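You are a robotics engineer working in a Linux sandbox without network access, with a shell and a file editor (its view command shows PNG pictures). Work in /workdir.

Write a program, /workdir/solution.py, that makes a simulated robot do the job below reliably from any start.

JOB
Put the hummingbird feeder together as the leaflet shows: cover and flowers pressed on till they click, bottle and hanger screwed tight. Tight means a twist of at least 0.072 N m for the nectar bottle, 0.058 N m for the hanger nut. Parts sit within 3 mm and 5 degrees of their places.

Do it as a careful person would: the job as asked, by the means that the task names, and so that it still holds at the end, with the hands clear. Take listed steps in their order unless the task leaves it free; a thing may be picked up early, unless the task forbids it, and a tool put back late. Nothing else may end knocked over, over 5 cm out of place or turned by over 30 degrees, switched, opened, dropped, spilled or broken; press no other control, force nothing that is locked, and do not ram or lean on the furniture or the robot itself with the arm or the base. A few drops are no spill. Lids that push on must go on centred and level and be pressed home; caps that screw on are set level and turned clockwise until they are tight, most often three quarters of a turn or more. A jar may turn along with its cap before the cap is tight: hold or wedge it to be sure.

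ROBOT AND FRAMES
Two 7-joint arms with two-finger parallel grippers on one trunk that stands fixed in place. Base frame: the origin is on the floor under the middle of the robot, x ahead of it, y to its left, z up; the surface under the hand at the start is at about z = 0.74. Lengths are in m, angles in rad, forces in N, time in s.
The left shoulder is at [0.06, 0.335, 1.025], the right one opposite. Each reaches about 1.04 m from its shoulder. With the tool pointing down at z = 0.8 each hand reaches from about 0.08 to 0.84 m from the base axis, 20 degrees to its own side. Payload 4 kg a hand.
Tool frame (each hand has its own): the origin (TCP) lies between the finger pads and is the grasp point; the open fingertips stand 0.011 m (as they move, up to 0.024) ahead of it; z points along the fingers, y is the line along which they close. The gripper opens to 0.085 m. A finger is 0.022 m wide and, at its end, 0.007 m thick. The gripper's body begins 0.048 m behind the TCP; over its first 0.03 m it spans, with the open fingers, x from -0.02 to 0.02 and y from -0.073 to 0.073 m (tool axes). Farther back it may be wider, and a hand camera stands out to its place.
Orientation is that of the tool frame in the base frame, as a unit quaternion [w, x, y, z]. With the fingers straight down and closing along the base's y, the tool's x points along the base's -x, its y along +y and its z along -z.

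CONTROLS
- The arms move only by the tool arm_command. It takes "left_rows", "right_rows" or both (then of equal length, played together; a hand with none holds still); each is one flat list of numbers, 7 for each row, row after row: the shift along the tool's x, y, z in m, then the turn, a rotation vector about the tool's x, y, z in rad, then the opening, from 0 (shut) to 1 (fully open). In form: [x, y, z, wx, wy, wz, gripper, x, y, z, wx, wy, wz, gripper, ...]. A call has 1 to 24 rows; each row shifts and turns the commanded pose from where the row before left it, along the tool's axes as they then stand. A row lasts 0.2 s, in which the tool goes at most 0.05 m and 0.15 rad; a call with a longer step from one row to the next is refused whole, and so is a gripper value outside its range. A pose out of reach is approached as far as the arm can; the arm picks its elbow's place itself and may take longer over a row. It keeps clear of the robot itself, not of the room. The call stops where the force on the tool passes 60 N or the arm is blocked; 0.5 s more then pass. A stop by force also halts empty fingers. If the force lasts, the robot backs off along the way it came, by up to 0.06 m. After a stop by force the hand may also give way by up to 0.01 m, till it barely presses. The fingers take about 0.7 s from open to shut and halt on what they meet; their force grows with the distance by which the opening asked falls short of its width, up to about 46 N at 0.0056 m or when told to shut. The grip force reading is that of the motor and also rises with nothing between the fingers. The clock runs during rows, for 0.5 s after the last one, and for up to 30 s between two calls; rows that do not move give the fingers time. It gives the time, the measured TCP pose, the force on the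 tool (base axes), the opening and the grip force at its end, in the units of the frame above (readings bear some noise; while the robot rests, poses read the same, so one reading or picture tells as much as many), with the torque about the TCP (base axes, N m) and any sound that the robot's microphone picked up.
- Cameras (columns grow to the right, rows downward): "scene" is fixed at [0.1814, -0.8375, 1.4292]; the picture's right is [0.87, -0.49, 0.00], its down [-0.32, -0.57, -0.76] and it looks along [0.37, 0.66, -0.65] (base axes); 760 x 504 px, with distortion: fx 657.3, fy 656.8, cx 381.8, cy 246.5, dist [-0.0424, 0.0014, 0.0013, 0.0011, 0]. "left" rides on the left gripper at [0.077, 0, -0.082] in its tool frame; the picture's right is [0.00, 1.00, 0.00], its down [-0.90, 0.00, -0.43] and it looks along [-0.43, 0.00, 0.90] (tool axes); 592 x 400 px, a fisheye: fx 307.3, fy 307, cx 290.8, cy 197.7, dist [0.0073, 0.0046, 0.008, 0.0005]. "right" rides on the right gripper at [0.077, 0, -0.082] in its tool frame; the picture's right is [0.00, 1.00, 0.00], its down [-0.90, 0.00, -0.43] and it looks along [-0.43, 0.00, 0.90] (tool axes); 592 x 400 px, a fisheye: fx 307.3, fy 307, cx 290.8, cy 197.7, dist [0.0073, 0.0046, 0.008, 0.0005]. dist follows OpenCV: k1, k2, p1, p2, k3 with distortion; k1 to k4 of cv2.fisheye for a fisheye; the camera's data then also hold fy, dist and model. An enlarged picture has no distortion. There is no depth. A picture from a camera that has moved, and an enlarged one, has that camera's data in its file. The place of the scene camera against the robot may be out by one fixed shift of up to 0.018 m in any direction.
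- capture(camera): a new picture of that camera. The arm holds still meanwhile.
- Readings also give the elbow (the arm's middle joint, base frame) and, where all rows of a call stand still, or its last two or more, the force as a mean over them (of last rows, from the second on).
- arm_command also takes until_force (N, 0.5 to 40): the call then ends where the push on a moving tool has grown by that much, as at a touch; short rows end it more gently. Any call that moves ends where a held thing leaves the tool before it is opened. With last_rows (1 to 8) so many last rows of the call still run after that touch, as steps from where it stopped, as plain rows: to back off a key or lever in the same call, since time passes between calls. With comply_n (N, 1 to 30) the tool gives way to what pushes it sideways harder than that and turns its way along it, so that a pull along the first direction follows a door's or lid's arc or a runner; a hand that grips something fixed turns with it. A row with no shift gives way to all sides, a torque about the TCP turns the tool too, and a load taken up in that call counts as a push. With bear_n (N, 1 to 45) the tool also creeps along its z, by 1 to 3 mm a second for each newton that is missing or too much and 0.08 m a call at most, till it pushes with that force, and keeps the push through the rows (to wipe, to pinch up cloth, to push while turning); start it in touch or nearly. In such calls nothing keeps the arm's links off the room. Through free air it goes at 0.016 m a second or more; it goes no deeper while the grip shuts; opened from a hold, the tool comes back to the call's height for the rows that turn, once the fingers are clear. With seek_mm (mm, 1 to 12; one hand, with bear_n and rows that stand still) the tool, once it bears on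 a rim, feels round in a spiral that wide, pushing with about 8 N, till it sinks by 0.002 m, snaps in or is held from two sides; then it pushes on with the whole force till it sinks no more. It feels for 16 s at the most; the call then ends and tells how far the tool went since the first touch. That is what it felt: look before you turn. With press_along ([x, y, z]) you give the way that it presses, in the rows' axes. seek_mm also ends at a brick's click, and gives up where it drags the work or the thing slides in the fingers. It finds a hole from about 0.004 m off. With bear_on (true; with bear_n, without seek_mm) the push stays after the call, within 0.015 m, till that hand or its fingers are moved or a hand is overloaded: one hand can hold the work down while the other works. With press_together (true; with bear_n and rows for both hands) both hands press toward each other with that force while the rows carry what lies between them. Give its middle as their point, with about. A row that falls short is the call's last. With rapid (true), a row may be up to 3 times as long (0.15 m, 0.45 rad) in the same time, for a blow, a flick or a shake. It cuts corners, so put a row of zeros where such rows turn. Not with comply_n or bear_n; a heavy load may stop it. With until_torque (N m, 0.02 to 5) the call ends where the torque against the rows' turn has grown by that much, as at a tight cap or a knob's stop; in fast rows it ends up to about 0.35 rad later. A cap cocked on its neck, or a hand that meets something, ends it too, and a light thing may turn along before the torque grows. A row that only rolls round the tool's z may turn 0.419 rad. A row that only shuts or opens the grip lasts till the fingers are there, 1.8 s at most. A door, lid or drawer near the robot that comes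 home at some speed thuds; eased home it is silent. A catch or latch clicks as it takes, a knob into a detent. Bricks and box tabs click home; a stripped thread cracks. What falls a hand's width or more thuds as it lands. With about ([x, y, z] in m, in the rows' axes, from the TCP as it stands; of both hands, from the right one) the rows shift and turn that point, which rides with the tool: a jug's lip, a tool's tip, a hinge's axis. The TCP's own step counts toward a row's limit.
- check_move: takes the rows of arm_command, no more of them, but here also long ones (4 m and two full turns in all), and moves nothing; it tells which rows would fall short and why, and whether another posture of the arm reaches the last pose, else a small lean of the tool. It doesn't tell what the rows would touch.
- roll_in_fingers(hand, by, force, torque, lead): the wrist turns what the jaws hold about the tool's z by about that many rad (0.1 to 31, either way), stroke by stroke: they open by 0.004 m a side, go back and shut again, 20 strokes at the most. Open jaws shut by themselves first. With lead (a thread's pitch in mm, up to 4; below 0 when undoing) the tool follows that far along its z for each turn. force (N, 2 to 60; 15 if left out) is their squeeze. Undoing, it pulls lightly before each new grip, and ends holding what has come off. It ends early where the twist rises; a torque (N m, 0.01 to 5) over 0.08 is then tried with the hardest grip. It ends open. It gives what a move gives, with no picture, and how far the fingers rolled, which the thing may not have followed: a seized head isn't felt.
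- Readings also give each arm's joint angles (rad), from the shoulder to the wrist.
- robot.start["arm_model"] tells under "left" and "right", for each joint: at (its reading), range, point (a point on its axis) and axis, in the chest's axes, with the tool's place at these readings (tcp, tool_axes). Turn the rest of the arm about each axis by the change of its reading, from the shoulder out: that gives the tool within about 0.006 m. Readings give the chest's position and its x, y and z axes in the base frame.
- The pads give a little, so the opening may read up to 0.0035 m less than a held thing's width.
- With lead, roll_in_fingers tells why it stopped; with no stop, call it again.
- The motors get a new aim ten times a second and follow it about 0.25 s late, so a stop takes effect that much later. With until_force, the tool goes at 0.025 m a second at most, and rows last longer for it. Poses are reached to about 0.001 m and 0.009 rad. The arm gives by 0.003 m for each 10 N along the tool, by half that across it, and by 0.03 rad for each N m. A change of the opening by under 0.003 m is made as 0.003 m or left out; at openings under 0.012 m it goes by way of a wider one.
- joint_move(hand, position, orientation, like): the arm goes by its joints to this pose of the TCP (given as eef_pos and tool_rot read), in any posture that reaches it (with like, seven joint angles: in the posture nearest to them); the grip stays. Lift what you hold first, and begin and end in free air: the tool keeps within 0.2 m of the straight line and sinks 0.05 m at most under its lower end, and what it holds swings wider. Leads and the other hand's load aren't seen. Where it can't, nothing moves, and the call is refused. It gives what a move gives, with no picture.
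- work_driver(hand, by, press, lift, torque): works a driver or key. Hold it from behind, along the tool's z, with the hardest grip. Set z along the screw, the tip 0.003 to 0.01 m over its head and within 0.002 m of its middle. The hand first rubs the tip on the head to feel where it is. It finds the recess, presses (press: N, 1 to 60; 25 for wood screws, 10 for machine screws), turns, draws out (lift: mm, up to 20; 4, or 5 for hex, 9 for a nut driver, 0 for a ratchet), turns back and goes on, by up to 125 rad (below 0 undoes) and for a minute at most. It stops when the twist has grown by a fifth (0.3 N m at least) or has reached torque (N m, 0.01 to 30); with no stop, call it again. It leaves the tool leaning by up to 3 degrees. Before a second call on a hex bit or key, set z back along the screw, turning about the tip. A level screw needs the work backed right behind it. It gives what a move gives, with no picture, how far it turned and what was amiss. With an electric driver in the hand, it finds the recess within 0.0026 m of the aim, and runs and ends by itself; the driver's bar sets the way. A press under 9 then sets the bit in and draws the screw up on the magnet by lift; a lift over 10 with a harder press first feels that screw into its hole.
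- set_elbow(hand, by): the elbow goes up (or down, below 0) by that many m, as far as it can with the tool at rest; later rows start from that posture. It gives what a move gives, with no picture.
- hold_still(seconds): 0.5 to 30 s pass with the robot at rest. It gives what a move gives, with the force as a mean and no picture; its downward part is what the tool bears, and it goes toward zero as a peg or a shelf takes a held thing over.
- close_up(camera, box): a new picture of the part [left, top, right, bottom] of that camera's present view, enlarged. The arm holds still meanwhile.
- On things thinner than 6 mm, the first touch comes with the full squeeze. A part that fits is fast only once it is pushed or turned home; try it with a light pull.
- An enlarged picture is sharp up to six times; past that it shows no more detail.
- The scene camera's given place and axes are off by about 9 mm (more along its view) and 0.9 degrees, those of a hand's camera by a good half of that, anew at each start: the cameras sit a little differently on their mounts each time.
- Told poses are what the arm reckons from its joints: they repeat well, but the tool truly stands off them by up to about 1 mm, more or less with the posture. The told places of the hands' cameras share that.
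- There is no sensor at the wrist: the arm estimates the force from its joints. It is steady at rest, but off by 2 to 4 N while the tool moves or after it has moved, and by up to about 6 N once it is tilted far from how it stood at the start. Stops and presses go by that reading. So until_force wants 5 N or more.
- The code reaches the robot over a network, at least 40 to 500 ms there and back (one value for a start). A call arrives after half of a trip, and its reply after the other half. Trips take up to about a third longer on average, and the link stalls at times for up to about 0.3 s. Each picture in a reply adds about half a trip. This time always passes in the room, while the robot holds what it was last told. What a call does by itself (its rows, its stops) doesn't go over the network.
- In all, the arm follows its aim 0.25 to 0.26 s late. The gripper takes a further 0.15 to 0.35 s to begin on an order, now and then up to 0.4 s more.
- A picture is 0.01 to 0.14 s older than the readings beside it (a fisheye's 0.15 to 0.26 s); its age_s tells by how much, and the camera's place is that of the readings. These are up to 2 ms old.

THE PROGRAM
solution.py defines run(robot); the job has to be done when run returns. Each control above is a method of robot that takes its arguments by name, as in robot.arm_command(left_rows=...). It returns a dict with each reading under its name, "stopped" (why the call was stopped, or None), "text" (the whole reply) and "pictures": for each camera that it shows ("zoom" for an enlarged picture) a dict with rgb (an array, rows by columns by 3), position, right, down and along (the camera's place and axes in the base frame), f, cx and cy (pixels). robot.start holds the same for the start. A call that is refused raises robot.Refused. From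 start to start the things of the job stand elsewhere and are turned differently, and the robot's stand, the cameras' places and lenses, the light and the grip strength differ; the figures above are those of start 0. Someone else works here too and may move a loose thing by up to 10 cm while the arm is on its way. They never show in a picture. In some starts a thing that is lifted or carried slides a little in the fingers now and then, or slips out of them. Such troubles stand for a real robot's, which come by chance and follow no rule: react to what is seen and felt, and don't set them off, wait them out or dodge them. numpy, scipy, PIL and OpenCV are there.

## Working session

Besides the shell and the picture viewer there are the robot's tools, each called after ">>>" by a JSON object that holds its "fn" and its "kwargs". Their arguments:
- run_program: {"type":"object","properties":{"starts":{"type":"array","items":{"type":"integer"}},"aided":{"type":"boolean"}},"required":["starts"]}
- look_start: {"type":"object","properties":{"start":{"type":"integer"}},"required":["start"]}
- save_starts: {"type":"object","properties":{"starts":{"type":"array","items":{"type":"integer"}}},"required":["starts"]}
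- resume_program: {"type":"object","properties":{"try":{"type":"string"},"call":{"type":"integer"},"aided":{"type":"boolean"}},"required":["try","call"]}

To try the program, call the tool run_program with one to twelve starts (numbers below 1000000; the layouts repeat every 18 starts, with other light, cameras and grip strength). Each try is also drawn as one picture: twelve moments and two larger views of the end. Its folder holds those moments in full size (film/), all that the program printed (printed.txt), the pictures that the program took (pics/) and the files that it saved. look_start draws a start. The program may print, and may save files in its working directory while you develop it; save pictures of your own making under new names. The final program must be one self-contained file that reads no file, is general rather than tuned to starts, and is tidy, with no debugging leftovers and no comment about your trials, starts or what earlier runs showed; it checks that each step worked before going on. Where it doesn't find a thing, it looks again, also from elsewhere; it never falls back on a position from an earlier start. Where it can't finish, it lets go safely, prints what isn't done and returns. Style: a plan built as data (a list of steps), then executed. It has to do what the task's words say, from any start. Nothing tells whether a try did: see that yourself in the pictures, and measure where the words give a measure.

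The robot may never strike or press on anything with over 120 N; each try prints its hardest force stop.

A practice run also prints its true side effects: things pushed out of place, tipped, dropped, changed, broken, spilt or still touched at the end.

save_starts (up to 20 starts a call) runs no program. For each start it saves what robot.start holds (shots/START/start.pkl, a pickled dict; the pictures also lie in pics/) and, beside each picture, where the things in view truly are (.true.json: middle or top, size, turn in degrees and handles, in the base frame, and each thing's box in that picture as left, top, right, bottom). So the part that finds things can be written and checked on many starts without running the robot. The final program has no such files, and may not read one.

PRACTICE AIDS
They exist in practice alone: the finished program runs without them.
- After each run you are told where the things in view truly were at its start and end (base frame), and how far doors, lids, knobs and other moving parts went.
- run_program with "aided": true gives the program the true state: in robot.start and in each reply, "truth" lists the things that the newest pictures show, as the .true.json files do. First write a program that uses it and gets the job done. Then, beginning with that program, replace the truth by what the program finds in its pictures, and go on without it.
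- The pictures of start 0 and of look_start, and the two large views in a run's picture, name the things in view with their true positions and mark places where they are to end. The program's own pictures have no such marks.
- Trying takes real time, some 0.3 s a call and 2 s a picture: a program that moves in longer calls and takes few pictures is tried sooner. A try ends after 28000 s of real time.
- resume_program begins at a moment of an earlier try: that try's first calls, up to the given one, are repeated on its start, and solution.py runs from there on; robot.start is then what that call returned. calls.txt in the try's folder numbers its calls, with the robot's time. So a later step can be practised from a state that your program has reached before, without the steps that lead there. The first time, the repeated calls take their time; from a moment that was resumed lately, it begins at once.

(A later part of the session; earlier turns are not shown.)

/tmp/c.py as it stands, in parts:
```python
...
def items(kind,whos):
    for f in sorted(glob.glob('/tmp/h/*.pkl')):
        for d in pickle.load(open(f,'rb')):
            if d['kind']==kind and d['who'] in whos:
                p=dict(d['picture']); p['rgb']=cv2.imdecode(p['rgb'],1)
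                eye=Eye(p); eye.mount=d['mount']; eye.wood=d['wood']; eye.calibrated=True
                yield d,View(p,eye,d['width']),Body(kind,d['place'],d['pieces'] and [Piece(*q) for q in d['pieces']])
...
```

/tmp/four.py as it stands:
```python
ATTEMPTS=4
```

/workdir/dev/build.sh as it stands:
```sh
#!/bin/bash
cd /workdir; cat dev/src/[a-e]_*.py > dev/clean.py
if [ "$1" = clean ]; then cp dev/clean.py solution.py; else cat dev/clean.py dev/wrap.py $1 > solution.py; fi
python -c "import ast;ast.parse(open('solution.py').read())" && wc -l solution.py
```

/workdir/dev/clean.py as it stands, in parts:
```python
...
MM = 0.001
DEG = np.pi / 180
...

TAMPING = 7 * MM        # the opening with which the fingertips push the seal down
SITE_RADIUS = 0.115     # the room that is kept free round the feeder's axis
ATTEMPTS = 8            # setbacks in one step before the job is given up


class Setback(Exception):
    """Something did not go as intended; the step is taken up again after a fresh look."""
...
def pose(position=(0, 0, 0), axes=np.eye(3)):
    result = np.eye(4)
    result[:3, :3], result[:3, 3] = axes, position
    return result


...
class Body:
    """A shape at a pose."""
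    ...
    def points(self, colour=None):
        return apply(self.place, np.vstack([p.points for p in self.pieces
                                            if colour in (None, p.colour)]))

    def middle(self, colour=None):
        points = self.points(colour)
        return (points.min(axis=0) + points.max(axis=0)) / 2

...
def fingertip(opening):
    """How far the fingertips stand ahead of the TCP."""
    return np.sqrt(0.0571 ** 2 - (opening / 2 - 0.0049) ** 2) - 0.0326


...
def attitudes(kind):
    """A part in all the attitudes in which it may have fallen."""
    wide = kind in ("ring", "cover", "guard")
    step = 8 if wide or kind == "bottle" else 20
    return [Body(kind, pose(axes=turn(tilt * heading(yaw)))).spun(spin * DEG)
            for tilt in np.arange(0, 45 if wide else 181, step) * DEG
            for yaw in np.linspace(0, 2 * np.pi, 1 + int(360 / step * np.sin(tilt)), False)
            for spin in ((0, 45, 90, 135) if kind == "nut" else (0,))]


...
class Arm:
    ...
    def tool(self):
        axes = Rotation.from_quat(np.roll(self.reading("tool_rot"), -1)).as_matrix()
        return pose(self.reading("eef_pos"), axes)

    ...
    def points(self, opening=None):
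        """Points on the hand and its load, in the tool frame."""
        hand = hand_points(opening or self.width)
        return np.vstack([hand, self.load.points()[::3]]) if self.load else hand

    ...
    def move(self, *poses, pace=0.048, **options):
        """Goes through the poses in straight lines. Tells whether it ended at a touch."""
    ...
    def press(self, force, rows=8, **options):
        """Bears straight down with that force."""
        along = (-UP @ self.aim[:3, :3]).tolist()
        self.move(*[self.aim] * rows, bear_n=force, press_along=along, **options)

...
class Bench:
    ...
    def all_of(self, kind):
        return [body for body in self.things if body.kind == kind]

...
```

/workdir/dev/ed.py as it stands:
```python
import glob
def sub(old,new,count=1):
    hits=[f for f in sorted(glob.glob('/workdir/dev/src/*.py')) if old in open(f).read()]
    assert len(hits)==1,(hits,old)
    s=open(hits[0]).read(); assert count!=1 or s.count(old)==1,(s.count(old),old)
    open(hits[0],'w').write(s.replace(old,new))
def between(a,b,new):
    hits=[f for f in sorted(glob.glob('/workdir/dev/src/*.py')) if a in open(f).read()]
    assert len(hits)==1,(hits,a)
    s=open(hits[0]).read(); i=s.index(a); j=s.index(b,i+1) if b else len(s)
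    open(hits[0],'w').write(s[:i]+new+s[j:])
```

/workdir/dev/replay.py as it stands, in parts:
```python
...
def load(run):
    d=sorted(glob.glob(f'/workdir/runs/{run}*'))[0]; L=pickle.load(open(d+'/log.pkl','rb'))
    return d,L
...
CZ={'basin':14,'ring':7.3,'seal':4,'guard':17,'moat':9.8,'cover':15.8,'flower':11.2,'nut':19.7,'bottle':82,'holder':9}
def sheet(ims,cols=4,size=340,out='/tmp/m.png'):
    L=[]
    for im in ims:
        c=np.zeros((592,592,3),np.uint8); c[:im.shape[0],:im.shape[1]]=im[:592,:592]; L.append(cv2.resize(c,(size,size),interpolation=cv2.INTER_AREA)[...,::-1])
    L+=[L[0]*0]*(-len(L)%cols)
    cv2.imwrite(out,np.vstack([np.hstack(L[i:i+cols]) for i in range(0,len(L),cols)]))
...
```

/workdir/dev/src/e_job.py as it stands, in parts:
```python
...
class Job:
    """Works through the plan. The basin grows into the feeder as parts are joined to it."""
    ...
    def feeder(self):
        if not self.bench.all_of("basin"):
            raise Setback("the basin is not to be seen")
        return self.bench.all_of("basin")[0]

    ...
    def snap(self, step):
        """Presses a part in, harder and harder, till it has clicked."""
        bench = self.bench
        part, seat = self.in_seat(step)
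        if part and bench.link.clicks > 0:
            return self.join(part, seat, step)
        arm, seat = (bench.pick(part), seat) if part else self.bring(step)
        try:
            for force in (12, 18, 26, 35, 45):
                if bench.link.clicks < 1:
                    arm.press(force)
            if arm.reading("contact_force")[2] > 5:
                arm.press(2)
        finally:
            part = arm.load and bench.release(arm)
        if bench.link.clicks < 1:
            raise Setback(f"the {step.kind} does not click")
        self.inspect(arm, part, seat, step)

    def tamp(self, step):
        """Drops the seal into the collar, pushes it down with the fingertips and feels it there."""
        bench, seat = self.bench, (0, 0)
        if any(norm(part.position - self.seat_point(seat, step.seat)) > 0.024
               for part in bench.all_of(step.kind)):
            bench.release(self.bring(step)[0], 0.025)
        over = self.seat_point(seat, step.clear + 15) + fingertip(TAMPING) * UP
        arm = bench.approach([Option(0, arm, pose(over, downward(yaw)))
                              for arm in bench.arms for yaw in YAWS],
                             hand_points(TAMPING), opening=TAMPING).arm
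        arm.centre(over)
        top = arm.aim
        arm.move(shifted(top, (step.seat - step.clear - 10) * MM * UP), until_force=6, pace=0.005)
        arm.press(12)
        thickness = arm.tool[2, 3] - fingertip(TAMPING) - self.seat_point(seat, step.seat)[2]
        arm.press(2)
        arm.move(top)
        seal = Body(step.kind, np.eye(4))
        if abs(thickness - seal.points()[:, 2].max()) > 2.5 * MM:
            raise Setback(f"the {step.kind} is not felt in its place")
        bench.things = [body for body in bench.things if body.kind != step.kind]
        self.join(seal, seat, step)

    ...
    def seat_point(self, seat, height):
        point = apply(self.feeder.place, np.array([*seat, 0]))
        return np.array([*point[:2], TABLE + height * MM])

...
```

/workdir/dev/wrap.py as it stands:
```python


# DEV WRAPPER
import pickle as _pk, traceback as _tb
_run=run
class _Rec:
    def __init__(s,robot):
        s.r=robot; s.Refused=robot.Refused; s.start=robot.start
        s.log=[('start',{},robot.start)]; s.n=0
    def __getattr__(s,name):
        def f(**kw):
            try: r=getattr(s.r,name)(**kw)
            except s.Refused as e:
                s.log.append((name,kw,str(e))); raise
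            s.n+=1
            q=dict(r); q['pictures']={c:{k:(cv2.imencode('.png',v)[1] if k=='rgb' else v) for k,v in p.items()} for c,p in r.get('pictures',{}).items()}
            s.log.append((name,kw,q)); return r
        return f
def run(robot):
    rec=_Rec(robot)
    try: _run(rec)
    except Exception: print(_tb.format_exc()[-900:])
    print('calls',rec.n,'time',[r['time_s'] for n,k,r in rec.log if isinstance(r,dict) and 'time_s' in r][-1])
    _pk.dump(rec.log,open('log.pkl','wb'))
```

```bash
cd /workdir; python dev/state.py 055_start506 5 | tail -1; cat > /tmp/e4.py <<'EOF'
exec(open('/workdir/dev/ed.py').read())
sub('''            for force in (12, 18, 26, 35, 45):
''','''            for force in PRESSES:
''')
sub('''TAMPING = 7 * MM        # the opening with which the fingertips push the seal down
SITE_RADIUS = 0.115     # the room that is kept free round the feeder's axis
ATTEMPTS = 8            # setbacks in one step before the job is given up
''','''PRESSES = (12, 18, 26, 35, 45)  # the forces that are tried in turn on a push fit
TAMPING = 7 * MM                # the opening with which the fingertips push the seal down
SITE_RADIUS = 0.115             # the room that is kept free round the feeder's axis
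ATTEMPTS = 8                    # setbacks in one step before the job is given up
''')
between('''        arm.press(12)
        thickness''','''            raise Setback(f"the {step.kind} is not felt in its place")''','''        seal = Body(step.kind, pose(self.seat_point(seat, step.seat)))
        for force in PRESSES:
            arm.press(force)
            proud = arm.tool[2, 3] - fingertip(TAMPING) - seal.points()[:, 2].max()
            if proud < 1.5 * MM:
                break
        arm.press(2)
        arm.move(top)
        if abs(proud) > 2.5 * MM:
''')
EOF
python /tmp/e4.py; cat /tmp/four.py >> /tmp/state.py; cat >> /tmp/state.py <<'EOF'

_t=Job.tamp
def _tamp(self,step):
    print('seals',[(np.round(b.position,3),round(b.tilt/DEG)) for b in self.bench.all_of('seal')],'feeder',np.round(self.feeder.position,3))
    _t(self,step); del self.steps[1:]
Job.tamp=_tamp
EOF
dev/build.sh /tmp/state.py; sed -n '/def tamp/,/def screw/p' dev/src/e_job.py
```

```text
resume at call 266 (now 267)
2010 solution.py
    def tamp(self, step):
        """Drops the seal into the collar, pushes it down with the fingertips and feels it there."""
        bench, seat = self.bench, (0, 0)
        if any(norm(part.position - self.seat_point(seat, step.seat)) > 0.024
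               for part in bench.all_of(step.kind)):
            bench.release(self.bring(step)[0], 0.025)
        over = self.seat_point(seat, step.clear + 15) + fingertip(TAMPING) * UP
        arm = bench.approach([Option(0, arm, pose(over, downward(yaw)))
                              for arm in bench.arms for yaw in YAWS],
                             hand_points(TAMPING), opening=TAMPING).arm
        arm.centre(over)
        top = arm.aim
        arm.move(shifted(top, (step.seat - step.clear - 10) * MM * UP), until_force=6, pace=0.005)
        seal = Body(step.kind, pose(self.seat_point(seat, step.seat)))
        for force in PRESSES:
            arm.press(force)
            proud = arm.tool[2, 3] - fingertip(TAMPING) - seal.points()[:, 2].max()
            if proud < 1.5 * MM:
                break
        arm.press(2)
        arm.move(top)
        if abs(proud) > 2.5 * MM:
            raise Setback(f"the {step.kind} is not felt in its place")
        bench.things = [body for body in bench.things if body.kind != step.kind]
        self.join(seal, seat, step)

    def screw(self, step):
```

>>> {"fn": "resume_program", "kwargs": {"try": "053_start506", "call": 349, "aided": true}}

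```text
start 506: the program ran to its end; ended at 787 s after 303 calls; force stops 0; side effects: none; picture: runs/056_start506/film.png
truly, at the start (base frame, m): feeder basin middle [0.541, -0.006, 0.754], turned -94.0 degrees; perch ring middle [0.579, 0.224, 0.747], turned 174.0 degrees; bottle seal middle [0.346, -0.025, 0.744], turned 4.0 degrees; rain guard middle [0.59, -0.389, 0.757], turned 22.0 degrees; ant moat middle [0.426, 0.071, 0.75], turned 155.0 degrees; basin cover middle [0.609, -0.181, 0.756], turned -101.0 degrees; feeder flower middle [0.407, -0.078, 0.751], turned -64.0 degrees; feeder flower middle [0.488, -0.122, 0.751], turned 97.0 degrees; feeder flower middle [0.405, -0.412, 0.751], turned 96.0 degrees; feeder flower middle [0.661, -0.017, 0.751], turned 88.0 degrees; feeder flower middle [0.349, -0.078, 0.751], turned -2.0 degrees; feeder flower middle [0.437, -0.142, 0.751], turned -129.0 degrees; nectar bottle middle [0.39, 0.266, 0.769], turned 98.0 degrees; hanger nut middle [0.714, 0.421, 0.748], turned -159.0 degrees; flower holder middle [0.435, -0.245, 0.749], turned -90.0 degrees; leaflet middle [0.827, -0.033, 0.873], turned -86.0 degrees
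truly, at the end (base frame, m): feeder basin middle [0.545, -0.008, 0.754], turned -94.0 degrees; perch ring middle [0.544, -0.008, 0.753], turned 166.0 degrees; bottle seal middle [0.546, -0.008, 0.776], turned 4.0 degrees; rain guard middle [0.59, -0.389, 0.757], turned 22.0 degrees; ant moat middle [0.426, 0.071, 0.75], turned 155.0 degrees; basin cover middle [0.545, -0.008, 0.777], turned -90.0 degrees; feeder flower middle [0.506, 0.014, 0.772], turned -62.0 degrees; feeder flower middle [0.545, -0.053, 0.772], turned 112.0 degrees; feeder flower middle [0.545, 0.037, 0.772], turned 111.0 degrees; feeder flower middle [0.584, -0.031, 0.772], turned 81.0 degrees; feeder flower middle [0.584, 0.014, 0.772], turned -6.0 degrees; feeder flower middle [0.506, -0.031, 0.772], turned -165.0 degrees; nectar bottle middle [0.39, 0.266, 0.769], turned 98.0 degrees; hanger nut middle [0.714, 0.421, 0.748], turned -159.0 degrees; flower holder middle [0.435, -0.245, 0.749], turned -90.0 degrees
seals [(array([ 0.545, -0.01 ,  0.8  ]), 176)] feeder [ 0.545 -0.01   0.741]
seal: no hand can get at the seal
seals [(array([ 0.545, -0.01 ,  0.799]), 176)] feeder [ 0.545 -0.01   0.741]
seal: no hand can get at the seal
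seals [(array([ 0.544, -0.01 ,  0.784]), 4)] feeder [ 0.545 -0.01   0.741]
The feeder is together.
calls 303 time 786.8
```

```bash
cd /workdir; cat > /tmp/e5.py <<'EOF'
exec(open('/workdir/dev/ed.py').read())
sub('''    """A part in all the attitudes in which it may have fallen."""
    wide = kind in ("ring", "cover", "guard")
''','''    """A part in all the attitudes in which it may have fallen; the seal is alike on both faces."""
    wide = kind in ("ring", "cover", "guard")
    steepest = 45 if wide else 90 if kind == "seal" else 181
''')
sub('''np.arange(0, 45 if wide else 181, step)''','''np.arange(0, steepest, step)''')
sub('''        if any(norm(part.position - self.seat_point(seat, step.seat)) > 0.024
               for part in bench.all_of(step.kind)):
''','''        collar = self.seat_point(seat, step.clear)
        if any(norm((part.middle() - collar)[:2]) > 0.013 for part in bench.all_of(step.kind)):
''')
EOF
python /tmp/e5.py; dev/build.sh /tmp/state.py; awk 'length>100' dev/clean.py
```

```text
2011 solution.py
```

>>> {"fn": "resume_program", "kwargs": {"try": "053_start506", "call": 349, "aided": true}}

```text
start 506: the program ran to its end; ended at 563 s after 108 calls; force stops 0; side effects: none; picture: runs/057_start506/film.png
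truly, at the start (base frame, m): feeder basin middle [0.541, -0.006, 0.754], turned -94.0 degrees; perch ring middle [0.579, 0.224, 0.747], turned 174.0 degrees; bottle seal middle [0.346, -0.025, 0.744], turned 4.0 degrees; rain guard middle [0.59, -0.389, 0.757], turned 22.0 degrees; ant moat middle [0.426, 0.071, 0.75], turned 155.0 degrees; basin cover middle [0.609, -0.181, 0.756], turned -101.0 degrees; feeder flower middle [0.407, -0.078, 0.751], turned -64.0 degrees; feeder flower middle [0.488, -0.122, 0.751], turned 97.0 degrees; feeder flower middle [0.405, -0.412, 0.751], turned 96.0 degrees; feeder flower middle [0.661, -0.017, 0.751], turned 88.0 degrees; feeder flower middle [0.349, -0.078, 0.751], turned -2.0 degrees; feeder flower middle [0.437, -0.142, 0.751], turned -129.0 degrees; nectar bottle middle [0.39, 0.266, 0.769], turned 98.0 degrees; hanger nut middle [0.714, 0.421, 0.748], turned -159.0 degrees; flower holder middle [0.435, -0.245, 0.749], turned -90.0 degrees; leaflet middle [0.827, -0.033, 0.873], turned -86.0 degrees
truly, at the end (base frame, m): feeder basin middle [0.544, -0.009, 0.754], turned -94.0 degrees; perch ring middle [0.544, -0.009, 0.753], turned 166.0 degrees; bottle seal middle [0.546, -0.008, 0.776], turned 5.0 degrees; rain guard middle [0.59, -0.389, 0.757], turned 22.0 degrees; ant moat middle [0.426, 0.071, 0.75], turned 155.0 degrees; basin cover middle [0.544, -0.009, 0.777], turned -90.0 degrees; feeder flower middle [0.505, 0.014, 0.772], turned -62.0 degrees; feeder flower middle [0.545, -0.054, 0.772], turned 112.0 degrees; feeder flower middle [0.544, 0.036, 0.772], turned 111.0 degrees; feeder flower middle [0.584, -0.031, 0.772], turned 81.0 degrees; feeder flower middle [0.583, 0.014, 0.772], turned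 -6.0 degrees; feeder flower middle [0.506, -0.031, 0.772], turned -165.0 degrees; nectar bottle middle [0.39, 0.266, 0.769], turned 98.0 degrees; hanger nut middle [0.714, 0.421, 0.748], turned -159.0 degrees; flower holder middle [0.435, -0.245, 0.749], turned -90.0 degrees
seals [(array([ 0.544, -0.01 ,  0.784]), 4)] feeder [ 0.545 -0.01   0.741]
The feeder is together.
calls 108 time 563.3
```

```bash
cd /workdir; dev/build.sh clean; cp solution.py dev/final_b.py; awk 'length>100' solution.py; grep -n -i -E "truth|pickle|open\(|WRAPPER|start [0-9]" solution.py
```

```text
1970 solution.py
```

>>> {"fn": "run_program", "kwargs": {"starts": [600,601,602,603,604,605,606,607,608,609,610,611]}}

```text
start 600: the program ran to its end; ended at 1078 s after 720 calls; force stops 0; side effects: none; picture: runs/058_start600/film.png
truly, at the start (base frame, m): feeder basin middle [0.549, 0.013, 0.754], turned 31.0 degrees; perch ring middle [0.697, 0.312, 0.747], turned -47.0 degrees; bottle seal middle [0.532, 0.397, 0.744], turned 116.0 degrees; rain guard middle [0.731, -0.384, 0.757], turned -102.0 degrees; ant moat middle [0.508, 0.207, 0.75], turned 157.0 degrees; basin cover middle [0.732, -0.123, 0.756], turned -90.0 degrees; feeder flower middle [0.508, -0.339, 0.751], turned 91.0 degrees; feeder flower middle [0.776, -0.227, 0.751], turned -88.0 degrees; feeder flower middle [0.439, -0.21, 0.751], turned 168.0 degrees; feeder flower middle [0.748, -0.013, 0.751], turned -10.0 degrees; feeder flower middle [0.613, -0.334, 0.751], turned -179.0 degrees; feeder flower middle [0.688, 0.035, 0.751], turned 78.0 degrees; nectar bottle middle [0.804, 0.377, 0.769], turned 29.0 degrees; hanger nut middle [0.501, 0.304, 0.748], turned 109.0 degrees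; flower holder middle [0.535, -0.195, 0.749], turned -90.0 degrees
truly, at the end (base frame, m): feeder basin middle [0.542, 0.02, 0.754], turned 60.0 degrees; perch ring middle [0.543, 0.021, 0.753], turned -8.0 degrees; bottle seal middle [0.541, 0.021, 0.776], turned 143.0 degrees; rain guard middle [0.542, 0.02, 0.899], turned -65.0 degrees; ant moat middle [0.543, 0.02, 0.926], turned 179.0 degrees; basin cover middle [0.542, 0.02, 0.777], turned -61.0 degrees; feeder flower middle [0.521, 0.06, 0.772], turned 95.0 degrees; feeder flower middle [0.587, 0.02, 0.772], turned -123.0 degrees; feeder flower middle [0.519, -0.018, 0.772], turned -177.0 degrees; feeder flower middle [0.566, 0.059, 0.772], turned 23.0 degrees; feeder flower middle [0.497, 0.021, 0.772], turned -165.0 degrees; feeder flower middle [0.564, -0.019, 0.772], turned 111.0 degrees; nectar bottle middle [0.542, 0.02, 0.862], turned 159.0 degrees; hanger nut middle [0.542, 0.02, 0.955], turned 120.0 degrees; flower holder middle [0.535, -0.195, 0.749], turned -90.0 degrees
flower: the flower is no longer where it was
flower: the part slipped out of the fingers
The bottle is tight, at 0.100 N m or more.
The nut is tight, at 0.110 N m or more.
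The feeder is together.

start 601: the program ran to its end; ended at 1151 s after 760 calls; force stops 0; side effects: none; picture: runs/058_start601/film.png
truly, at the start (base frame, m): feeder basin middle [0.567, -0.029, 0.754], turned -119.0 degrees; perch ring middle [0.592, 0.214, 0.747], turned -88.0 degrees; bottle seal middle [0.378, -0.004, 0.744], turned -56.0 degrees; rain guard middle [0.66, -0.415, 0.757], turned -99.0 degrees; ant moat middle [0.385, 0.222, 0.75], turned 14.0 degrees; basin cover middle [0.592, -0.22, 0.756], turned 14.0 degrees; feeder flower middle [0.367, 0.101, 0.751], turned 83.0 degrees; feeder flower middle [0.335, -0.19, 0.751], turned -121.0 degrees; feeder flower middle [0.423, -0.067, 0.751], turned 45.0 degrees; feeder flower middle [0.362, -0.062, 0.751], turned 16.0 degrees; feeder flower middle [0.439, -0.126, 0.751], turned 42.0 degrees; feeder flower middle [0.419, -0.408, 0.751], turned -129.0 degrees; nectar bottle middle [0.6, 0.427, 0.769], turned 121.0 degrees; hanger nut middle [0.444, 0.303, 0.748], turned -11.0 degrees; flower holder middle [0.435, -0.245, 0.749], turned -90.0 degrees
truly, at the end (base frame, m): feeder basin middle [0.563, -0.03, 0.754], turned -86.0 degrees; perch ring middle [0.563, -0.03, 0.753], turned -33.0 degrees; rain guard middle [0.563, -0.03, 0.899], turned -76.0 degrees; ant moat middle [0.563, -0.03, 0.926], turned 37.0 degrees; basin cover middle [0.563, -0.03, 0.777], turned 48.0 degrees; feeder flower middle [0.533, -0.064, 0.772], turned 69.0 degrees; feeder flower middle [0.577, -0.073, 0.772], turned 86.0 degrees; feeder flower middle [0.519, -0.021, 0.772], turned 72.0 degrees; feeder flower middle [0.549, 0.012, 0.772], turned 69.0 degrees; nectar bottle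 middle [0.563, -0.03, 0.862], turned 143.0 degrees; hanger nut middle [0.563, -0.03, 0.955], turned 120.0 degrees; flower holder middle [0.435, -0.245, 0.749], turned -90.0 degrees
ring: the part slipped out of the fingers
The bottle is tight, at 0.170 N m or more.
guard: the fingers missed the guard
nut: the part slipped out of the fingers
The nut is tight, at 0.110 N m or more.
The feeder is together.

start 602: the program ran to its end; ended at 1058 s after 652 calls; force stops 0; side effects: none; picture: runs/058_start602/film.png
truly, at the start (base frame, m): feeder basin middle [0.665, -0.059, 0.754], turned 176.0 degrees; perch ring middle [0.725, 0.181, 0.747], turned -175.0 degrees; bottle seal middle [0.511, 0.169, 0.744], turned -36.0 degrees; rain guard middle [0.767, -0.438, 0.757], turned -55.0 degrees; ant moat middle [0.428, 0.067, 0.75], turned -49.0 degrees; basin cover middle [0.706, -0.225, 0.756], turned -88.0 degrees; feeder flower middle [0.541, -0.361, 0.751], turned 43.0 degrees; feeder flower middle [0.761, -0.328, 0.751], turned 27.0 degrees; feeder flower middle [0.627, -0.447, 0.751], turned -117.0 degrees; feeder flower middle [0.511, 0.041, 0.751], turned -166.0 degrees; feeder flower middle [0.682, -0.323, 0.751], turned -114.0 degrees; feeder flower middle [0.497, -0.016, 0.751], turned 87.0 degrees; nectar bottle middle [0.736, 0.36, 0.769], turned -12.0 degrees; hanger nut middle [0.516, 0.344, 0.748], turned 124.0 degrees; flower holder middle [0.535, -0.245, 0.749], turned -90.0 degrees
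truly, at the end (base frame, m): feeder basin middle [0.636, -0.071, 0.754], turned -151.0 degrees; perch ring middle [0.635, -0.071, 0.753], turned -152.0 degrees; bottle seal middle [0.636, -0.07, 0.776], turned -3.0 degrees; rain guard middle [0.636, -0.071, 0.899], turned -32.0 degrees; ant moat middle [0.636, -0.071, 0.926], turned -27.0 degrees; basin cover middle [0.636, -0.071, 0.777], turned -57.0 degrees; feeder flower middle [0.681, -0.069, 0.772], turned 85.0 degrees; feeder flower middle [0.591, -0.074, 0.772], turned 57.0 degrees; feeder flower middle [0.66, -0.109, 0.772], turned -131.0 degrees; feeder flower middle [0.615, -0.111, 0.772], turned -88.0 degrees; feeder flower middle [0.611, -0.034, 0.772], turned 126.0 degrees; nectar bottle middle [0.636, -0.071, 0.862], turned 129.0 degrees; hanger nut middle [0.636, -0.071, 0.955], turned 75.0 degrees; flower holder middle [0.535, -0.245, 0.749], turned -90.0 degrees
ring: the fingers missed the ring
The bottle is tight, at 0.150 N m or more.
The nut is tight, at 0.100 N m or more.
The feeder is together.

start 603: the program ran to its end; ended at 1163 s after 748 calls; force stops 0; side effects: none; picture: runs/058_start603/film.png
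truly, at the start (base frame, m): feeder basin middle [0.605, -0.114, 0.754], turned -93.0 degrees; perch ring middle [0.467, 0.091, 0.747], turned -93.0 degrees; bottle seal middle [0.392, -0.15, 0.744], turned 114.0 degrees; rain guard middle [0.551, -0.517, 0.757], turned -78.0 degrees; ant moat middle [0.709, 0.182, 0.75], turned 26.0 degrees; basin cover middle [0.599, -0.32, 0.756], turned -87.0 degrees; feeder flower middle [0.48, -0.183, 0.751], turned 126.0 degrees; feeder flower middle [0.386, -0.216, 0.751], turned -76.0 degrees; feeder flower middle [0.343, -0.303, 0.751], turned 136.0 degrees; feeder flower middle [0.328, -0.182, 0.751], turned -167.0 degrees; feeder flower middle [0.678, -0.456, 0.751], turned 154.0 degrees; feeder flower middle [0.449, -0.504, 0.751], turned -72.0 degrees; nectar bottle middle [0.467, 0.285, 0.769], turned 132.0 degrees; hanger nut middle [0.334, 0.187, 0.748], turned 70.0 degrees; flower holder middle [0.435, -0.345, 0.749], turned -90.0 degrees
truly, at the end (base frame, m): feeder basin middle [0.61, -0.102, 0.754], turned -61.0 degrees; perch ring middle [0.61, -0.102, 0.753], turned -41.0 degrees; bottle seal middle [0.611, -0.103, 0.776], turned 144.0 degrees; rain guard middle [0.61, -0.102, 0.899], turned -40.0 degrees; ant moat middle [0.609, -0.102, 0.926], turned 46.0 degrees; basin cover middle [0.61, -0.102, 0.777], turned -58.0 degrees; feeder flower middle [0.565, -0.104, 0.772], turned 155.0 degrees; feeder flower middle [0.655, -0.101, 0.772], turned -47.0 degrees; feeder flower middle [0.588, -0.142, 0.772], turned -175.0 degrees; feeder flower middle [0.586, -0.064, 0.772], turned -149.0 degrees; feeder flower middle [0.631, -0.063, 0.772], turned -175.0 degrees; feeder flower middle [0.633, -0.141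, 0.772], turned 16.0 degrees; nectar bottle middle [0.61, -0.102, 0.862], turned 127.0 degrees; hanger nut middle [0.61, -0.102, 0.955], turned 105.0 degrees; flower holder middle [0.435, -0.345, 0.749], turned -90.0 degrees
ring: the part slipped out of the fingers
ring: the part slipped out of the fingers
The bottle is tight, at 0.100 N m or more.
The nut is tight, at 0.100 N m or more.
The feeder is together.

start 604: the program ran to its end; ended at 1230 s after 757 calls; force stops 0; side effects: none; picture: runs/058_start604/film.png
truly, at the start (base frame, m): feeder basin middle [0.609, 0.031, 0.754], turned -120.0 degrees; perch ring middle [0.638, 0.26, 0.747], turned -175.0 degrees; bottle seal middle [0.44, 0.19, 0.744], turned 176.0 degrees; rain guard middle [0.699, -0.326, 0.757], turned -121.0 degrees; ant moat middle [0.717, 0.407, 0.75], turned -36.0 degrees; basin cover middle [0.633, -0.158, 0.756], turned -99.0 degrees; feeder flower middle [0.44, 0.193, 0.751], turned -12.0 degrees; feeder flower middle [0.414, -0.073, 0.751], turned 42.0 degrees; feeder flower middle [0.754, -0.107, 0.751], turned 112.0 degrees; feeder flower middle [0.739, -0.009, 0.751], turned 43.0 degrees; feeder flower middle [0.541, -0.317, 0.751], turned -78.0 degrees; feeder flower middle [0.452, 0.061, 0.751], turned 0.0 degrees; nectar bottle middle [0.502, 0.466, 0.769], turned -51.0 degrees; hanger nut middle [0.493, 0.247, 0.748], turned 16.0 degrees; flower holder middle [0.485, -0.195, 0.749], turned -90.0 degrees
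truly, at the end (base frame, m): feeder basin middle [0.606, 0.031, 0.754], turned -67.0 degrees; perch ring middle [0.605, 0.031, 0.753], turned -88.0 degrees; bottle seal middle [0.607, 0.03, 0.776], turned -135.0 degrees; rain guard middle [0.606, 0.031, 0.899], turned -33.0 degrees; ant moat middle [0.606, 0.031, 0.926], turned -8.0 degrees; basin cover middle [0.606, 0.031, 0.777], turned -38.0 degrees; feeder flower middle [0.642, 0.003, 0.772], turned 77.0 degrees; feeder flower middle [0.612, 0.075, 0.772], turned 89.0 degrees; feeder flower middle [0.6, -0.014, 0.772], turned -166.0 degrees; feeder flower middle [0.648, 0.048, 0.772], turned 88.0 degrees; feeder flower middle [0.57, 0.058, 0.772], turned 32.0 degrees; feeder flower middle [0.564, 0.013, 0.772], turned 47.0 degrees; nectar bottle middle [0.606, 0.031, 0.862], turned 132.0 degrees; hanger nut middle [0.606, 0.031, 0.955], turned 0.0 degrees; flower holder middle [0.485, -0.195, 0.749], turned -90.0 degrees
flower: the part slipped out of the fingers
The bottle is tight, at 0.200 N m or more.
The nut is tight, at 0.110 N m or more.
The feeder is together.

start 605: the program ran to its end; ended at 1095 s after 580 calls; force stops 0; side effects: none; picture: runs/058_start605/film.png
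truly, at the start (base frame, m): feeder basin middle [0.52, 0.093, 0.754], turned -147.0 degrees; perch ring middle [0.481, 0.408, 0.747], turned 15.0 degrees; bottle seal middle [0.64, 0.282, 0.744], turned -173.0 degrees; rain guard middle [0.586, -0.127, 0.757], turned 100.0 degrees; ant moat middle [0.354, 0.229, 0.75], turned -97.0 degrees; basin cover middle [0.461, -0.437, 0.756], turned 76.0 degrees; feeder flower middle [0.337, -0.08, 0.751], turned 17.0 degrees; feeder flower middle [0.432, -0.055, 0.751], turned 10.0 degrees; feeder flower middle [0.327, -0.311, 0.751], turned -157.0 degrees; feeder flower middle [0.634, -0.337, 0.751], turned -175.0 degrees; feeder flower middle [0.647, -0.423, 0.751], turned -8.0 degrees; feeder flower middle [0.561, -0.323, 0.751], turned 123.0 degrees; nectar bottle middle [0.734, 0.364, 0.769], turned -117.0 degrees; hanger nut middle [0.388, 0.008, 0.748], turned 165.0 degrees; flower holder middle [0.435, -0.245, 0.749], turned -90.0 degrees; leaflet middle [0.777, 0.016, 0.873], turned -90.0 degrees
truly, at the end (base frame, m): feeder basin middle [0.528, 0.091, 0.754], turned -111.0 degrees; perch ring middle [0.529, 0.09, 0.753], turned 59.0 degrees; bottle seal middle [0.528, 0.09, 0.776], turned -135.0 degrees; rain guard middle [0.528, 0.091, 0.899], turned 168.0 degrees; ant moat middle [0.528, 0.091, 0.926], turned -74.0 degrees; basin cover middle [0.528, 0.091, 0.777], turned 111.0 degrees; feeder flower middle [0.5, 0.056, 0.772], turned 14.0 degrees; feeder flower middle [0.544, 0.049, 0.772], turned 45.0 degrees; feeder flower middle [0.512, 0.133, 0.772], turned 155.0 degrees; feeder flower middle [0.484, 0.098, 0.772], turned -146.0 degrees; feeder flower middle [0.573, 0.084, 0.772], turned -147.0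 degrees; nectar bottle middle [0.528, 0.091, 0.862], turned 144.0 degrees; hanger nut middle [0.528, 0.091, 0.955], turned -150.0 degrees; flower holder middle [0.435, -0.245, 0.749], turned -90.0 degrees
flower: the part slipped out of the fingers
The bottle is tight, at 0.140 N m or more.
The nut is tight, at 0.080 N m or more.
The feeder is together.

start 606: the program ran to its end; ended at 1179 s after 728 calls; force stops 0; side effects: none; picture: runs/058_start606/film.png
truly, at the start (base frame, m): feeder basin middle [0.54, -0.145, 0.754], turned 81.0 degrees; perch ring middle [0.587, 0.145, 0.747], turned 160.0 degrees; bottle seal middle [0.405, -0.001, 0.744], turned 131.0 degrees; rain guard middle [0.531, -0.601, 0.757], turned 83.0 degrees; ant moat middle [0.401, 0.092, 0.75], turned -159.0 degrees; basin cover middle [0.595, -0.323, 0.756], turned -92.0 degrees; feeder flower middle [0.678, -0.216, 0.751], turned 139.0 degrees; feeder flower middle [0.564, -0.463, 0.751], turned -124.0 degrees; feeder flower middle [0.338, -0.022, 0.751], turned -38.0 degrees; feeder flower middle [0.516, -0.484, 0.751], turned -79.0 degrees; feeder flower middle [0.369, -0.117, 0.751], turned -83.0 degrees; feeder flower middle [0.468, -0.486, 0.751], turned 6.0 degrees; nectar bottle middle [0.395, 0.256, 0.769], turned -61.0 degrees; hanger nut middle [0.512, 0.305, 0.748], turned -62.0 degrees; flower holder middle [0.435, -0.345, 0.749], turned -90.0 degrees; leaflet middle [0.839, -0.213, 0.873], turned -83.0 degrees
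truly, at the end (base frame, m): feeder basin middle [0.536, -0.149, 0.754], turned 114.0 degrees; perch ring middle [0.536, -0.15, 0.753], turned -153.0 degrees; bottle seal middle [0.536, -0.15, 0.776], turned 167.0 degrees; rain guard middle [0.536, -0.149, 0.899], turned 120.0 degrees; ant moat middle [0.536, -0.15, 0.926], turned -137.0 degrees; basin cover middle [0.536, -0.149, 0.777], turned -56.0 degrees; feeder flower middle [0.581, -0.147, 0.772], turned 171.0 degrees; feeder flower middle [0.561, -0.187, 0.772], turned -117.0 degrees; feeder flower middle [0.512, -0.112, 0.772], turned -17.0 degrees; feeder flower middle [0.516, -0.19, 0.772], turned -30.0 degrees; feeder flower middle [0.492, -0.152, 0.772], turned -60.0 degrees; feeder flower middle [0.556, -0.109, 0.772], turned 42.0 degrees; nectar bottle middle [0.536, -0.149, 0.862], turned 128.0 degrees; hanger nut middle [0.536, -0.149, 0.955], turned 105.0 degrees; flower holder middle [0.435, -0.345, 0.749], turned -90.0 degrees
flower: the fingers missed the flower
The bottle is tight, at 0.150 N m or more.
The nut is tight, at 0.070 N m or more.
The feeder is together.

start 607: the program ran to its end; ended at 975 s after 579 calls; force stops 0; side effects: none; picture: runs/058_start607/film.png
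truly, at the start (base frame, m): feeder basin middle [0.581, -0.017, 0.754], turned -92.0 degrees; perch ring middle [0.699, 0.238, 0.747], turned -96.0 degrees; bottle seal middle [0.499, 0.326, 0.744], turned 4.0 degrees; rain guard middle [0.706, -0.352, 0.757], turned -106.0 degrees; ant moat middle [0.72, 0.0, 0.75], turned -104.0 degrees; basin cover middle [0.715, -0.19, 0.756], turned -77.0 degrees; feeder flower middle [0.806, -0.009, 0.751], turned 177.0 degrees; feeder flower middle [0.598, 0.101, 0.751], turned 57.0 degrees; feeder flower middle [0.548, 0.104, 0.751], turned -75.0 degrees; feeder flower middle [0.669, -0.474, 0.751], turned -26.0 degrees; feeder flower middle [0.586, -0.437, 0.751], turned 27.0 degrees; feeder flower middle [0.528, -0.375, 0.751], turned 78.0 degrees; nectar bottle middle [0.739, 0.428, 0.769], turned -36.0 degrees; hanger nut middle [0.71, 0.08, 0.748], turned -167.0 degrees; flower holder middle [0.535, -0.245, 0.749], turned -90.0 degrees
truly, at the end (base frame, m): feeder basin middle [0.586, -0.011, 0.754], turned -58.0 degrees; perch ring middle [0.587, -0.011, 0.753], turned -47.0 degrees; bottle seal middle [0.586, -0.01, 0.776], turned 41.0 degrees; rain guard middle [0.586, -0.011, 0.899], turned -49.0 degrees; ant moat middle [0.587, -0.011, 0.926], turned -111.0 degrees; basin cover middle [0.586, -0.011, 0.777], turned -40.0 degrees; feeder flower middle [0.579, -0.055, 0.772], turned -161.0 degrees; feeder flower middle [0.594, 0.034, 0.772], turned 72.0 degrees; feeder flower middle [0.552, 0.018, 0.772], turned -43.0 degrees; feeder flower middle [0.621, -0.039, 0.772], turned -46.0 degrees; feeder flower middle [0.544, -0.026, 0.772], turned 60.0 degrees; feeder flower middle [0.629, 0.005, 0.772],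 turned 117.0 degrees; nectar bottle middle [0.586, -0.011, 0.862], turned 147.0 degrees; hanger nut middle [0.586, -0.011, 0.955], turned 105.0 degrees; flower holder middle [0.535, -0.245, 0.749], turned -90.0 degrees
The bottle is tight, at 0.180 N m or more.
moat: the moat does not go in
The nut is tight, at 0.130 N m or more.
The feeder is together.

start 608: the program ran to its end; ended at 917 s after 497 calls; force stops 0; side effects: none; picture: runs/058_start608/film.png
truly, at the start (base frame, m): feeder basin middle [0.569, -0.101, 0.754], turned 85.0 degrees; perch ring middle [0.643, 0.109, 0.747], turned -19.0 degrees; bottle seal middle [0.678, -0.06, 0.744], turned 176.0 degrees; rain guard middle [0.529, -0.541, 0.757], turned -96.0 degrees; ant moat middle [0.442, -0.024, 0.75], turned -80.0 degrees; basin cover middle [0.708, -0.313, 0.756], turned 113.0 degrees; feeder flower middle [0.475, -0.233, 0.751], turned -83.0 degrees; feeder flower middle [0.469, 0.104, 0.751], turned -166.0 degrees; feeder flower middle [0.571, -0.288, 0.751], turned -119.0 degrees; feeder flower middle [0.53, -0.223, 0.751], turned 55.0 degrees; feeder flower middle [0.387, -0.283, 0.751], turned -59.0 degrees; feeder flower middle [0.384, -0.414, 0.751], turned 143.0 degrees; nectar bottle middle [0.515, 0.333, 0.769], turned 134.0 degrees; hanger nut middle [0.39, 0.086, 0.748], turned -85.0 degrees; flower holder middle [0.485, -0.345, 0.749], turned -90.0 degrees
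truly, at the end (base frame, m): feeder basin middle [0.56, -0.097, 0.754], turned 124.0 degrees; perch ring middle [0.56, -0.098, 0.753], turned 37.0 degrees; bottle seal middle [0.561, -0.097, 0.776], turned -158.0 degrees; rain guard middle [0.56, -0.097, 0.899], turned -70.0 degrees; ant moat middle [0.56, -0.097, 0.926], turned -54.0 degrees; basin cover middle [0.56, -0.097, 0.777], turned 159.0 degrees; feeder flower middle [0.518, -0.081, 0.772], turned -24.0 degrees; feeder flower middle [0.595, -0.069, 0.772], turned -127.0 degrees; feeder flower middle [0.525, -0.125, 0.772], turned -81.0 degrees; feeder flower middle [0.602, -0.113, 0.772], turned 90.0 degrees; feeder flower middle [0.567, -0.142, 0.772], turned 35.0 degrees; feeder flower middle [0.553, -0.053, 0.772], turned 176.0 degrees; nectar bottle middle [0.56, -0.097, 0.862], turned 147.0 degrees; hanger nut middle [0.56, -0.097, 0.955], turned 120.0 degrees; flower holder middle [0.485, -0.345, 0.749], turned -90.0 degrees
The bottle is tight, at 0.150 N m or more.
The nut is tight, at 0.190 N m or more.
The feeder is together.

start 609: the program ran to its end; ended at 1005 s after 513 calls; force stops 0; side effects: none; picture: runs/058_start609/film.png
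truly, at the start (base frame, m): feeder basin middle [0.533, 0.092, 0.754], turned 0.0 degrees; perch ring middle [0.653, 0.269, 0.747], turned -95.0 degrees; bottle seal middle [0.404, 0.206, 0.744], turned 24.0 degrees; rain guard middle [0.459, -0.362, 0.757], turned 18.0 degrees; ant moat middle [0.5, 0.234, 0.75], turned 86.0 degrees; basin cover middle [0.643, -0.102, 0.756], turned 41.0 degrees; feeder flower middle [0.387, 0.019, 0.751], turned -10.0 degrees; feeder flower middle [0.471, -0.019, 0.751], turned 110.0 degrees; feeder flower middle [0.398, -0.1, 0.751], turned 149.0 degrees; feeder flower middle [0.405, 0.142, 0.751], turned 127.0 degrees; feeder flower middle [0.598, -0.307, 0.751], turned 133.0 degrees; feeder flower middle [0.651, 0.026, 0.751], turned -98.0 degrees; nectar bottle middle [0.599, 0.558, 0.769], turned 76.0 degrees; hanger nut middle [0.733, 0.442, 0.748], turned 151.0 degrees; flower holder middle [0.485, -0.145, 0.749], turned -90.0 degrees
truly, at the end (base frame, m): feeder basin middle [0.538, 0.093, 0.754], turned -151.0 degrees; perch ring middle [0.538, 0.093, 0.753], turned 132.0 degrees; bottle seal middle [0.537, 0.093, 0.776], turned -132.0 degrees; rain guard middle [0.538, 0.093, 0.899], turned -111.0 degrees; ant moat middle [0.538, 0.093, 0.926], turned -69.0 degrees; basin cover middle [0.538, 0.093, 0.777], turned -106.0 degrees; feeder flower middle [0.55, 0.136, 0.772], turned -156.0 degrees; feeder flower middle [0.507, 0.125, 0.772], turned -43.0 degrees; feeder flower middle [0.495, 0.081, 0.772], turned -27.0 degrees; feeder flower middle [0.57, 0.06, 0.772], turned -28.0 degrees; feeder flower middle [0.582, 0.104, 0.772], turned -12.0 degrees; feeder flower middle [0.526, 0.049, 0.772], turned 102.0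 degrees; nectar bottle middle [0.538, 0.093, 0.862], turned -44.0 degrees; hanger nut middle [0.538, 0.093, 0.955], turned -90.0 degrees
The bottle is tight, at 0.150 N m or more.
The nut is tight, at 0.100 N m or more.
The feeder is together.

start 610: the program ran to its end; ended at 842 s after 529 calls; force stops 0; side effects: none; picture: runs/058_start610/film.png
truly, at the start (base frame, m): feeder basin middle [0.515, -0.027, 0.754], turned -178.0 degrees; perch ring middle [0.601, 0.152, 0.747], turned -84.0 degrees; bottle seal middle [0.356, 0.125, 0.744], turned 59.0 degrees; rain guard middle [0.708, -0.515, 0.757], turned -98.0 degrees; ant moat middle [0.605, 0.345, 0.75], turned -16.0 degrees; basin cover middle [0.585, -0.339, 0.756], turned -96.0 degrees; feeder flower middle [0.474, -0.421, 0.751], turned -2.0 degrees; feeder flower middle [0.458, -0.503, 0.751], turned -164.0 degrees; feeder flower middle [0.355, -0.075, 0.751], turned -132.0 degrees; feeder flower middle [0.662, -0.145, 0.751], turned 41.0 degrees; feeder flower middle [0.344, -0.136, 0.751], turned 170.0 degrees; feeder flower middle [0.549, -0.189, 0.751], turned -168.0 degrees; nectar bottle middle [0.47, 0.327, 0.769], turned 160.0 degrees; hanger nut middle [0.626, -0.018, 0.748], turned 37.0 degrees; flower holder middle [0.435, -0.295, 0.749], turned -90.0 degrees
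truly, at the end (base frame, m): feeder basin middle [0.506, -0.027, 0.754], turned -149.0 degrees; perch ring middle [0.505, -0.027, 0.753], turned -42.0 degrees; bottle seal middle [0.506, -0.027, 0.776], turned 88.0 degrees; rain guard middle [0.506, -0.027, 0.899], turned -61.0 degrees; ant moat middle [0.506, -0.027, 0.926], turned 8.0 degrees; basin cover middle [0.506, -0.027, 0.777], turned -60.0 degrees; feeder flower middle [0.551, -0.027, 0.772], turned 84.0 degrees; feeder flower middle [0.528, -0.066, 0.772], turned -104.0 degrees; feeder flower middle [0.528, 0.012, 0.772], turned 36.0 degrees; feeder flower middle [0.483, -0.066, 0.772], turned -162.0 degrees; feeder flower middle [0.483, 0.012, 0.772], turned -135.0 degrees; nectar bottle middle [0.506, -0.027, 0.862], turned 143.0 degrees; hanger nut middle [0.506, -0.027, 0.955], turned -165.0 degrees; flower holder middle [0.435, -0.295, 0.749], turned -90.0 degrees
The bottle is tight, at 0.150 N m or more.
The nut is tight, at 0.100 N m or more.
The feeder is together.

start 611: the program ran to its end; ended at 1070 s after 539 calls; force stops 0; side effects: none; picture: runs/058_start611/film.png
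truly, at the start (base frame, m): feeder basin middle [0.444, -0.076, 0.754], turned 170.0 degrees; perch ring middle [0.597, 0.134, 0.747], turned -82.0 degrees; bottle seal middle [0.579, -0.046, 0.744], turned 31.0 degrees; rain guard middle [0.465, -0.501, 0.757], turned -58.0 degrees; ant moat middle [0.416, 0.181, 0.75], turned 92.0 degrees; basin cover middle [0.65, -0.196, 0.756], turned -78.0 degrees; feeder flower middle [0.694, -0.364, 0.751], turned 104.0 degrees; feeder flower middle [0.421, 0.029, 0.751], turned -5.0 degrees; feeder flower middle [0.391, -0.371, 0.751], turned 156.0 degrees; feeder flower middle [0.598, -0.435, 0.751], turned -80.0 degrees; feeder flower middle [0.627, -0.384, 0.751], turned -122.0 degrees; feeder flower middle [0.383, -0.181, 0.751], turned -84.0 degrees; nectar bottle middle [0.53, 0.333, 0.769], turned -160.0 degrees; hanger nut middle [0.449, 0.118, 0.748], turned -174.0 degrees; flower holder middle [0.485, -0.295, 0.749], turned -90.0 degrees
truly, at the end (base frame, m): feeder basin middle [0.462, -0.082, 0.754], turned -156.0 degrees; perch ring middle [0.462, -0.082, 0.753], turned -39.0 degrees; bottle seal middle [0.463, -0.082, 0.776], turned 63.0 degrees; rain guard middle [0.462, -0.082, 0.899], turned -21.0 degrees; ant moat middle [0.462, -0.082, 0.926], turned 114.0 degrees; basin cover middle [0.462, -0.082, 0.777], turned -41.0 degrees; feeder flower middle [0.504, -0.067, 0.772], turned 83.0 degrees; feeder flower middle [0.428, -0.052, 0.772], turned 28.0 degrees; feeder flower middle [0.496, -0.111, 0.772], turned -175.0 degrees; feeder flower middle [0.419, -0.097, 0.772], turned -44.0 degrees; feeder flower middle [0.47, -0.038, 0.772], turned -87.0 degrees; feeder flower middle [0.453, -0.126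, 0.772], turned -60.0 degrees; nectar bottle middle [0.462, -0.082, 0.862], turned 158.0 degrees; hanger nut middle [0.462, -0.082, 0.955], turned -180.0 degrees; flower holder middle [0.485, -0.295, 0.749], turned -90.0 degrees
The bottle is tight, at 0.130 N m or more.
The nut is tight, at 0.100 N m or more.
The feeder is together.
```

```bash
cd /workdir; cmp solution.py dev/final_b.py && cmp solution.py runs/058_start611/solution.py && echo same; python - <<'EOF'
import glob,json,cv2,numpy as np,re
ends={601:(0.563,-0.03),602:(0.636,-0.071),605:(0.528,0.091),610:(0.506,-0.027)}
rows=[]
for s,xy in ends.items():
    d=f'/workdir/runs/058_start{s}'; c=[]
    for f in sorted(glob.glob(d+'/pics/*_zoom.png'),key=lambda f:int(re.findall(r'(\d+)_zoom',f)[0])):
        j=json.load(open(f[:-4]+'.json')); p=np.array(j['position']); a=np.array(j['along'])
        v=np.array([*xy,0.79])-p
        if np.linalg.norm(v-a*(v@a))<0.06 and np.linalg.norm(v)<0.36: c.append((f,p[2]))
    # the last low picture shows the sixth flower and the seal; the very last one the nut
    low=[f for f,z in c if z<0.96]; k=[f for f,z in c].index(low[-1])
    pick=[c[k][0],c[k+1][0],c[k+2][0],sorted(glob.glob(d+'/pics/*_zoom.png'),key=lambda f:int(re.findall(r'(\d+)_zoom',f)[0]))[-1]]
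    ims=[]
    for f in pick:
        im=cv2.imread(f); sc=330/max(im.shape[:2]); im=cv2.resize(im,None,fx=sc,fy=sc,interpolation=cv2.INTER_AREA)
        o=np.zeros((330,330,3),np.uint8); o[:im.shape[0],:im.shape[1]]=im[:330,:330]; cv2.putText(o,f'{s} {f.split("/")[-1][:-9]}',(4,16),0,0.5,(255,255,255),1); ims.append(o)
    rows.append(np.hstack(ims))
cv2.imwrite('/tmp/m.png',np.vstack(rows))
EOF
```

```text
same
```

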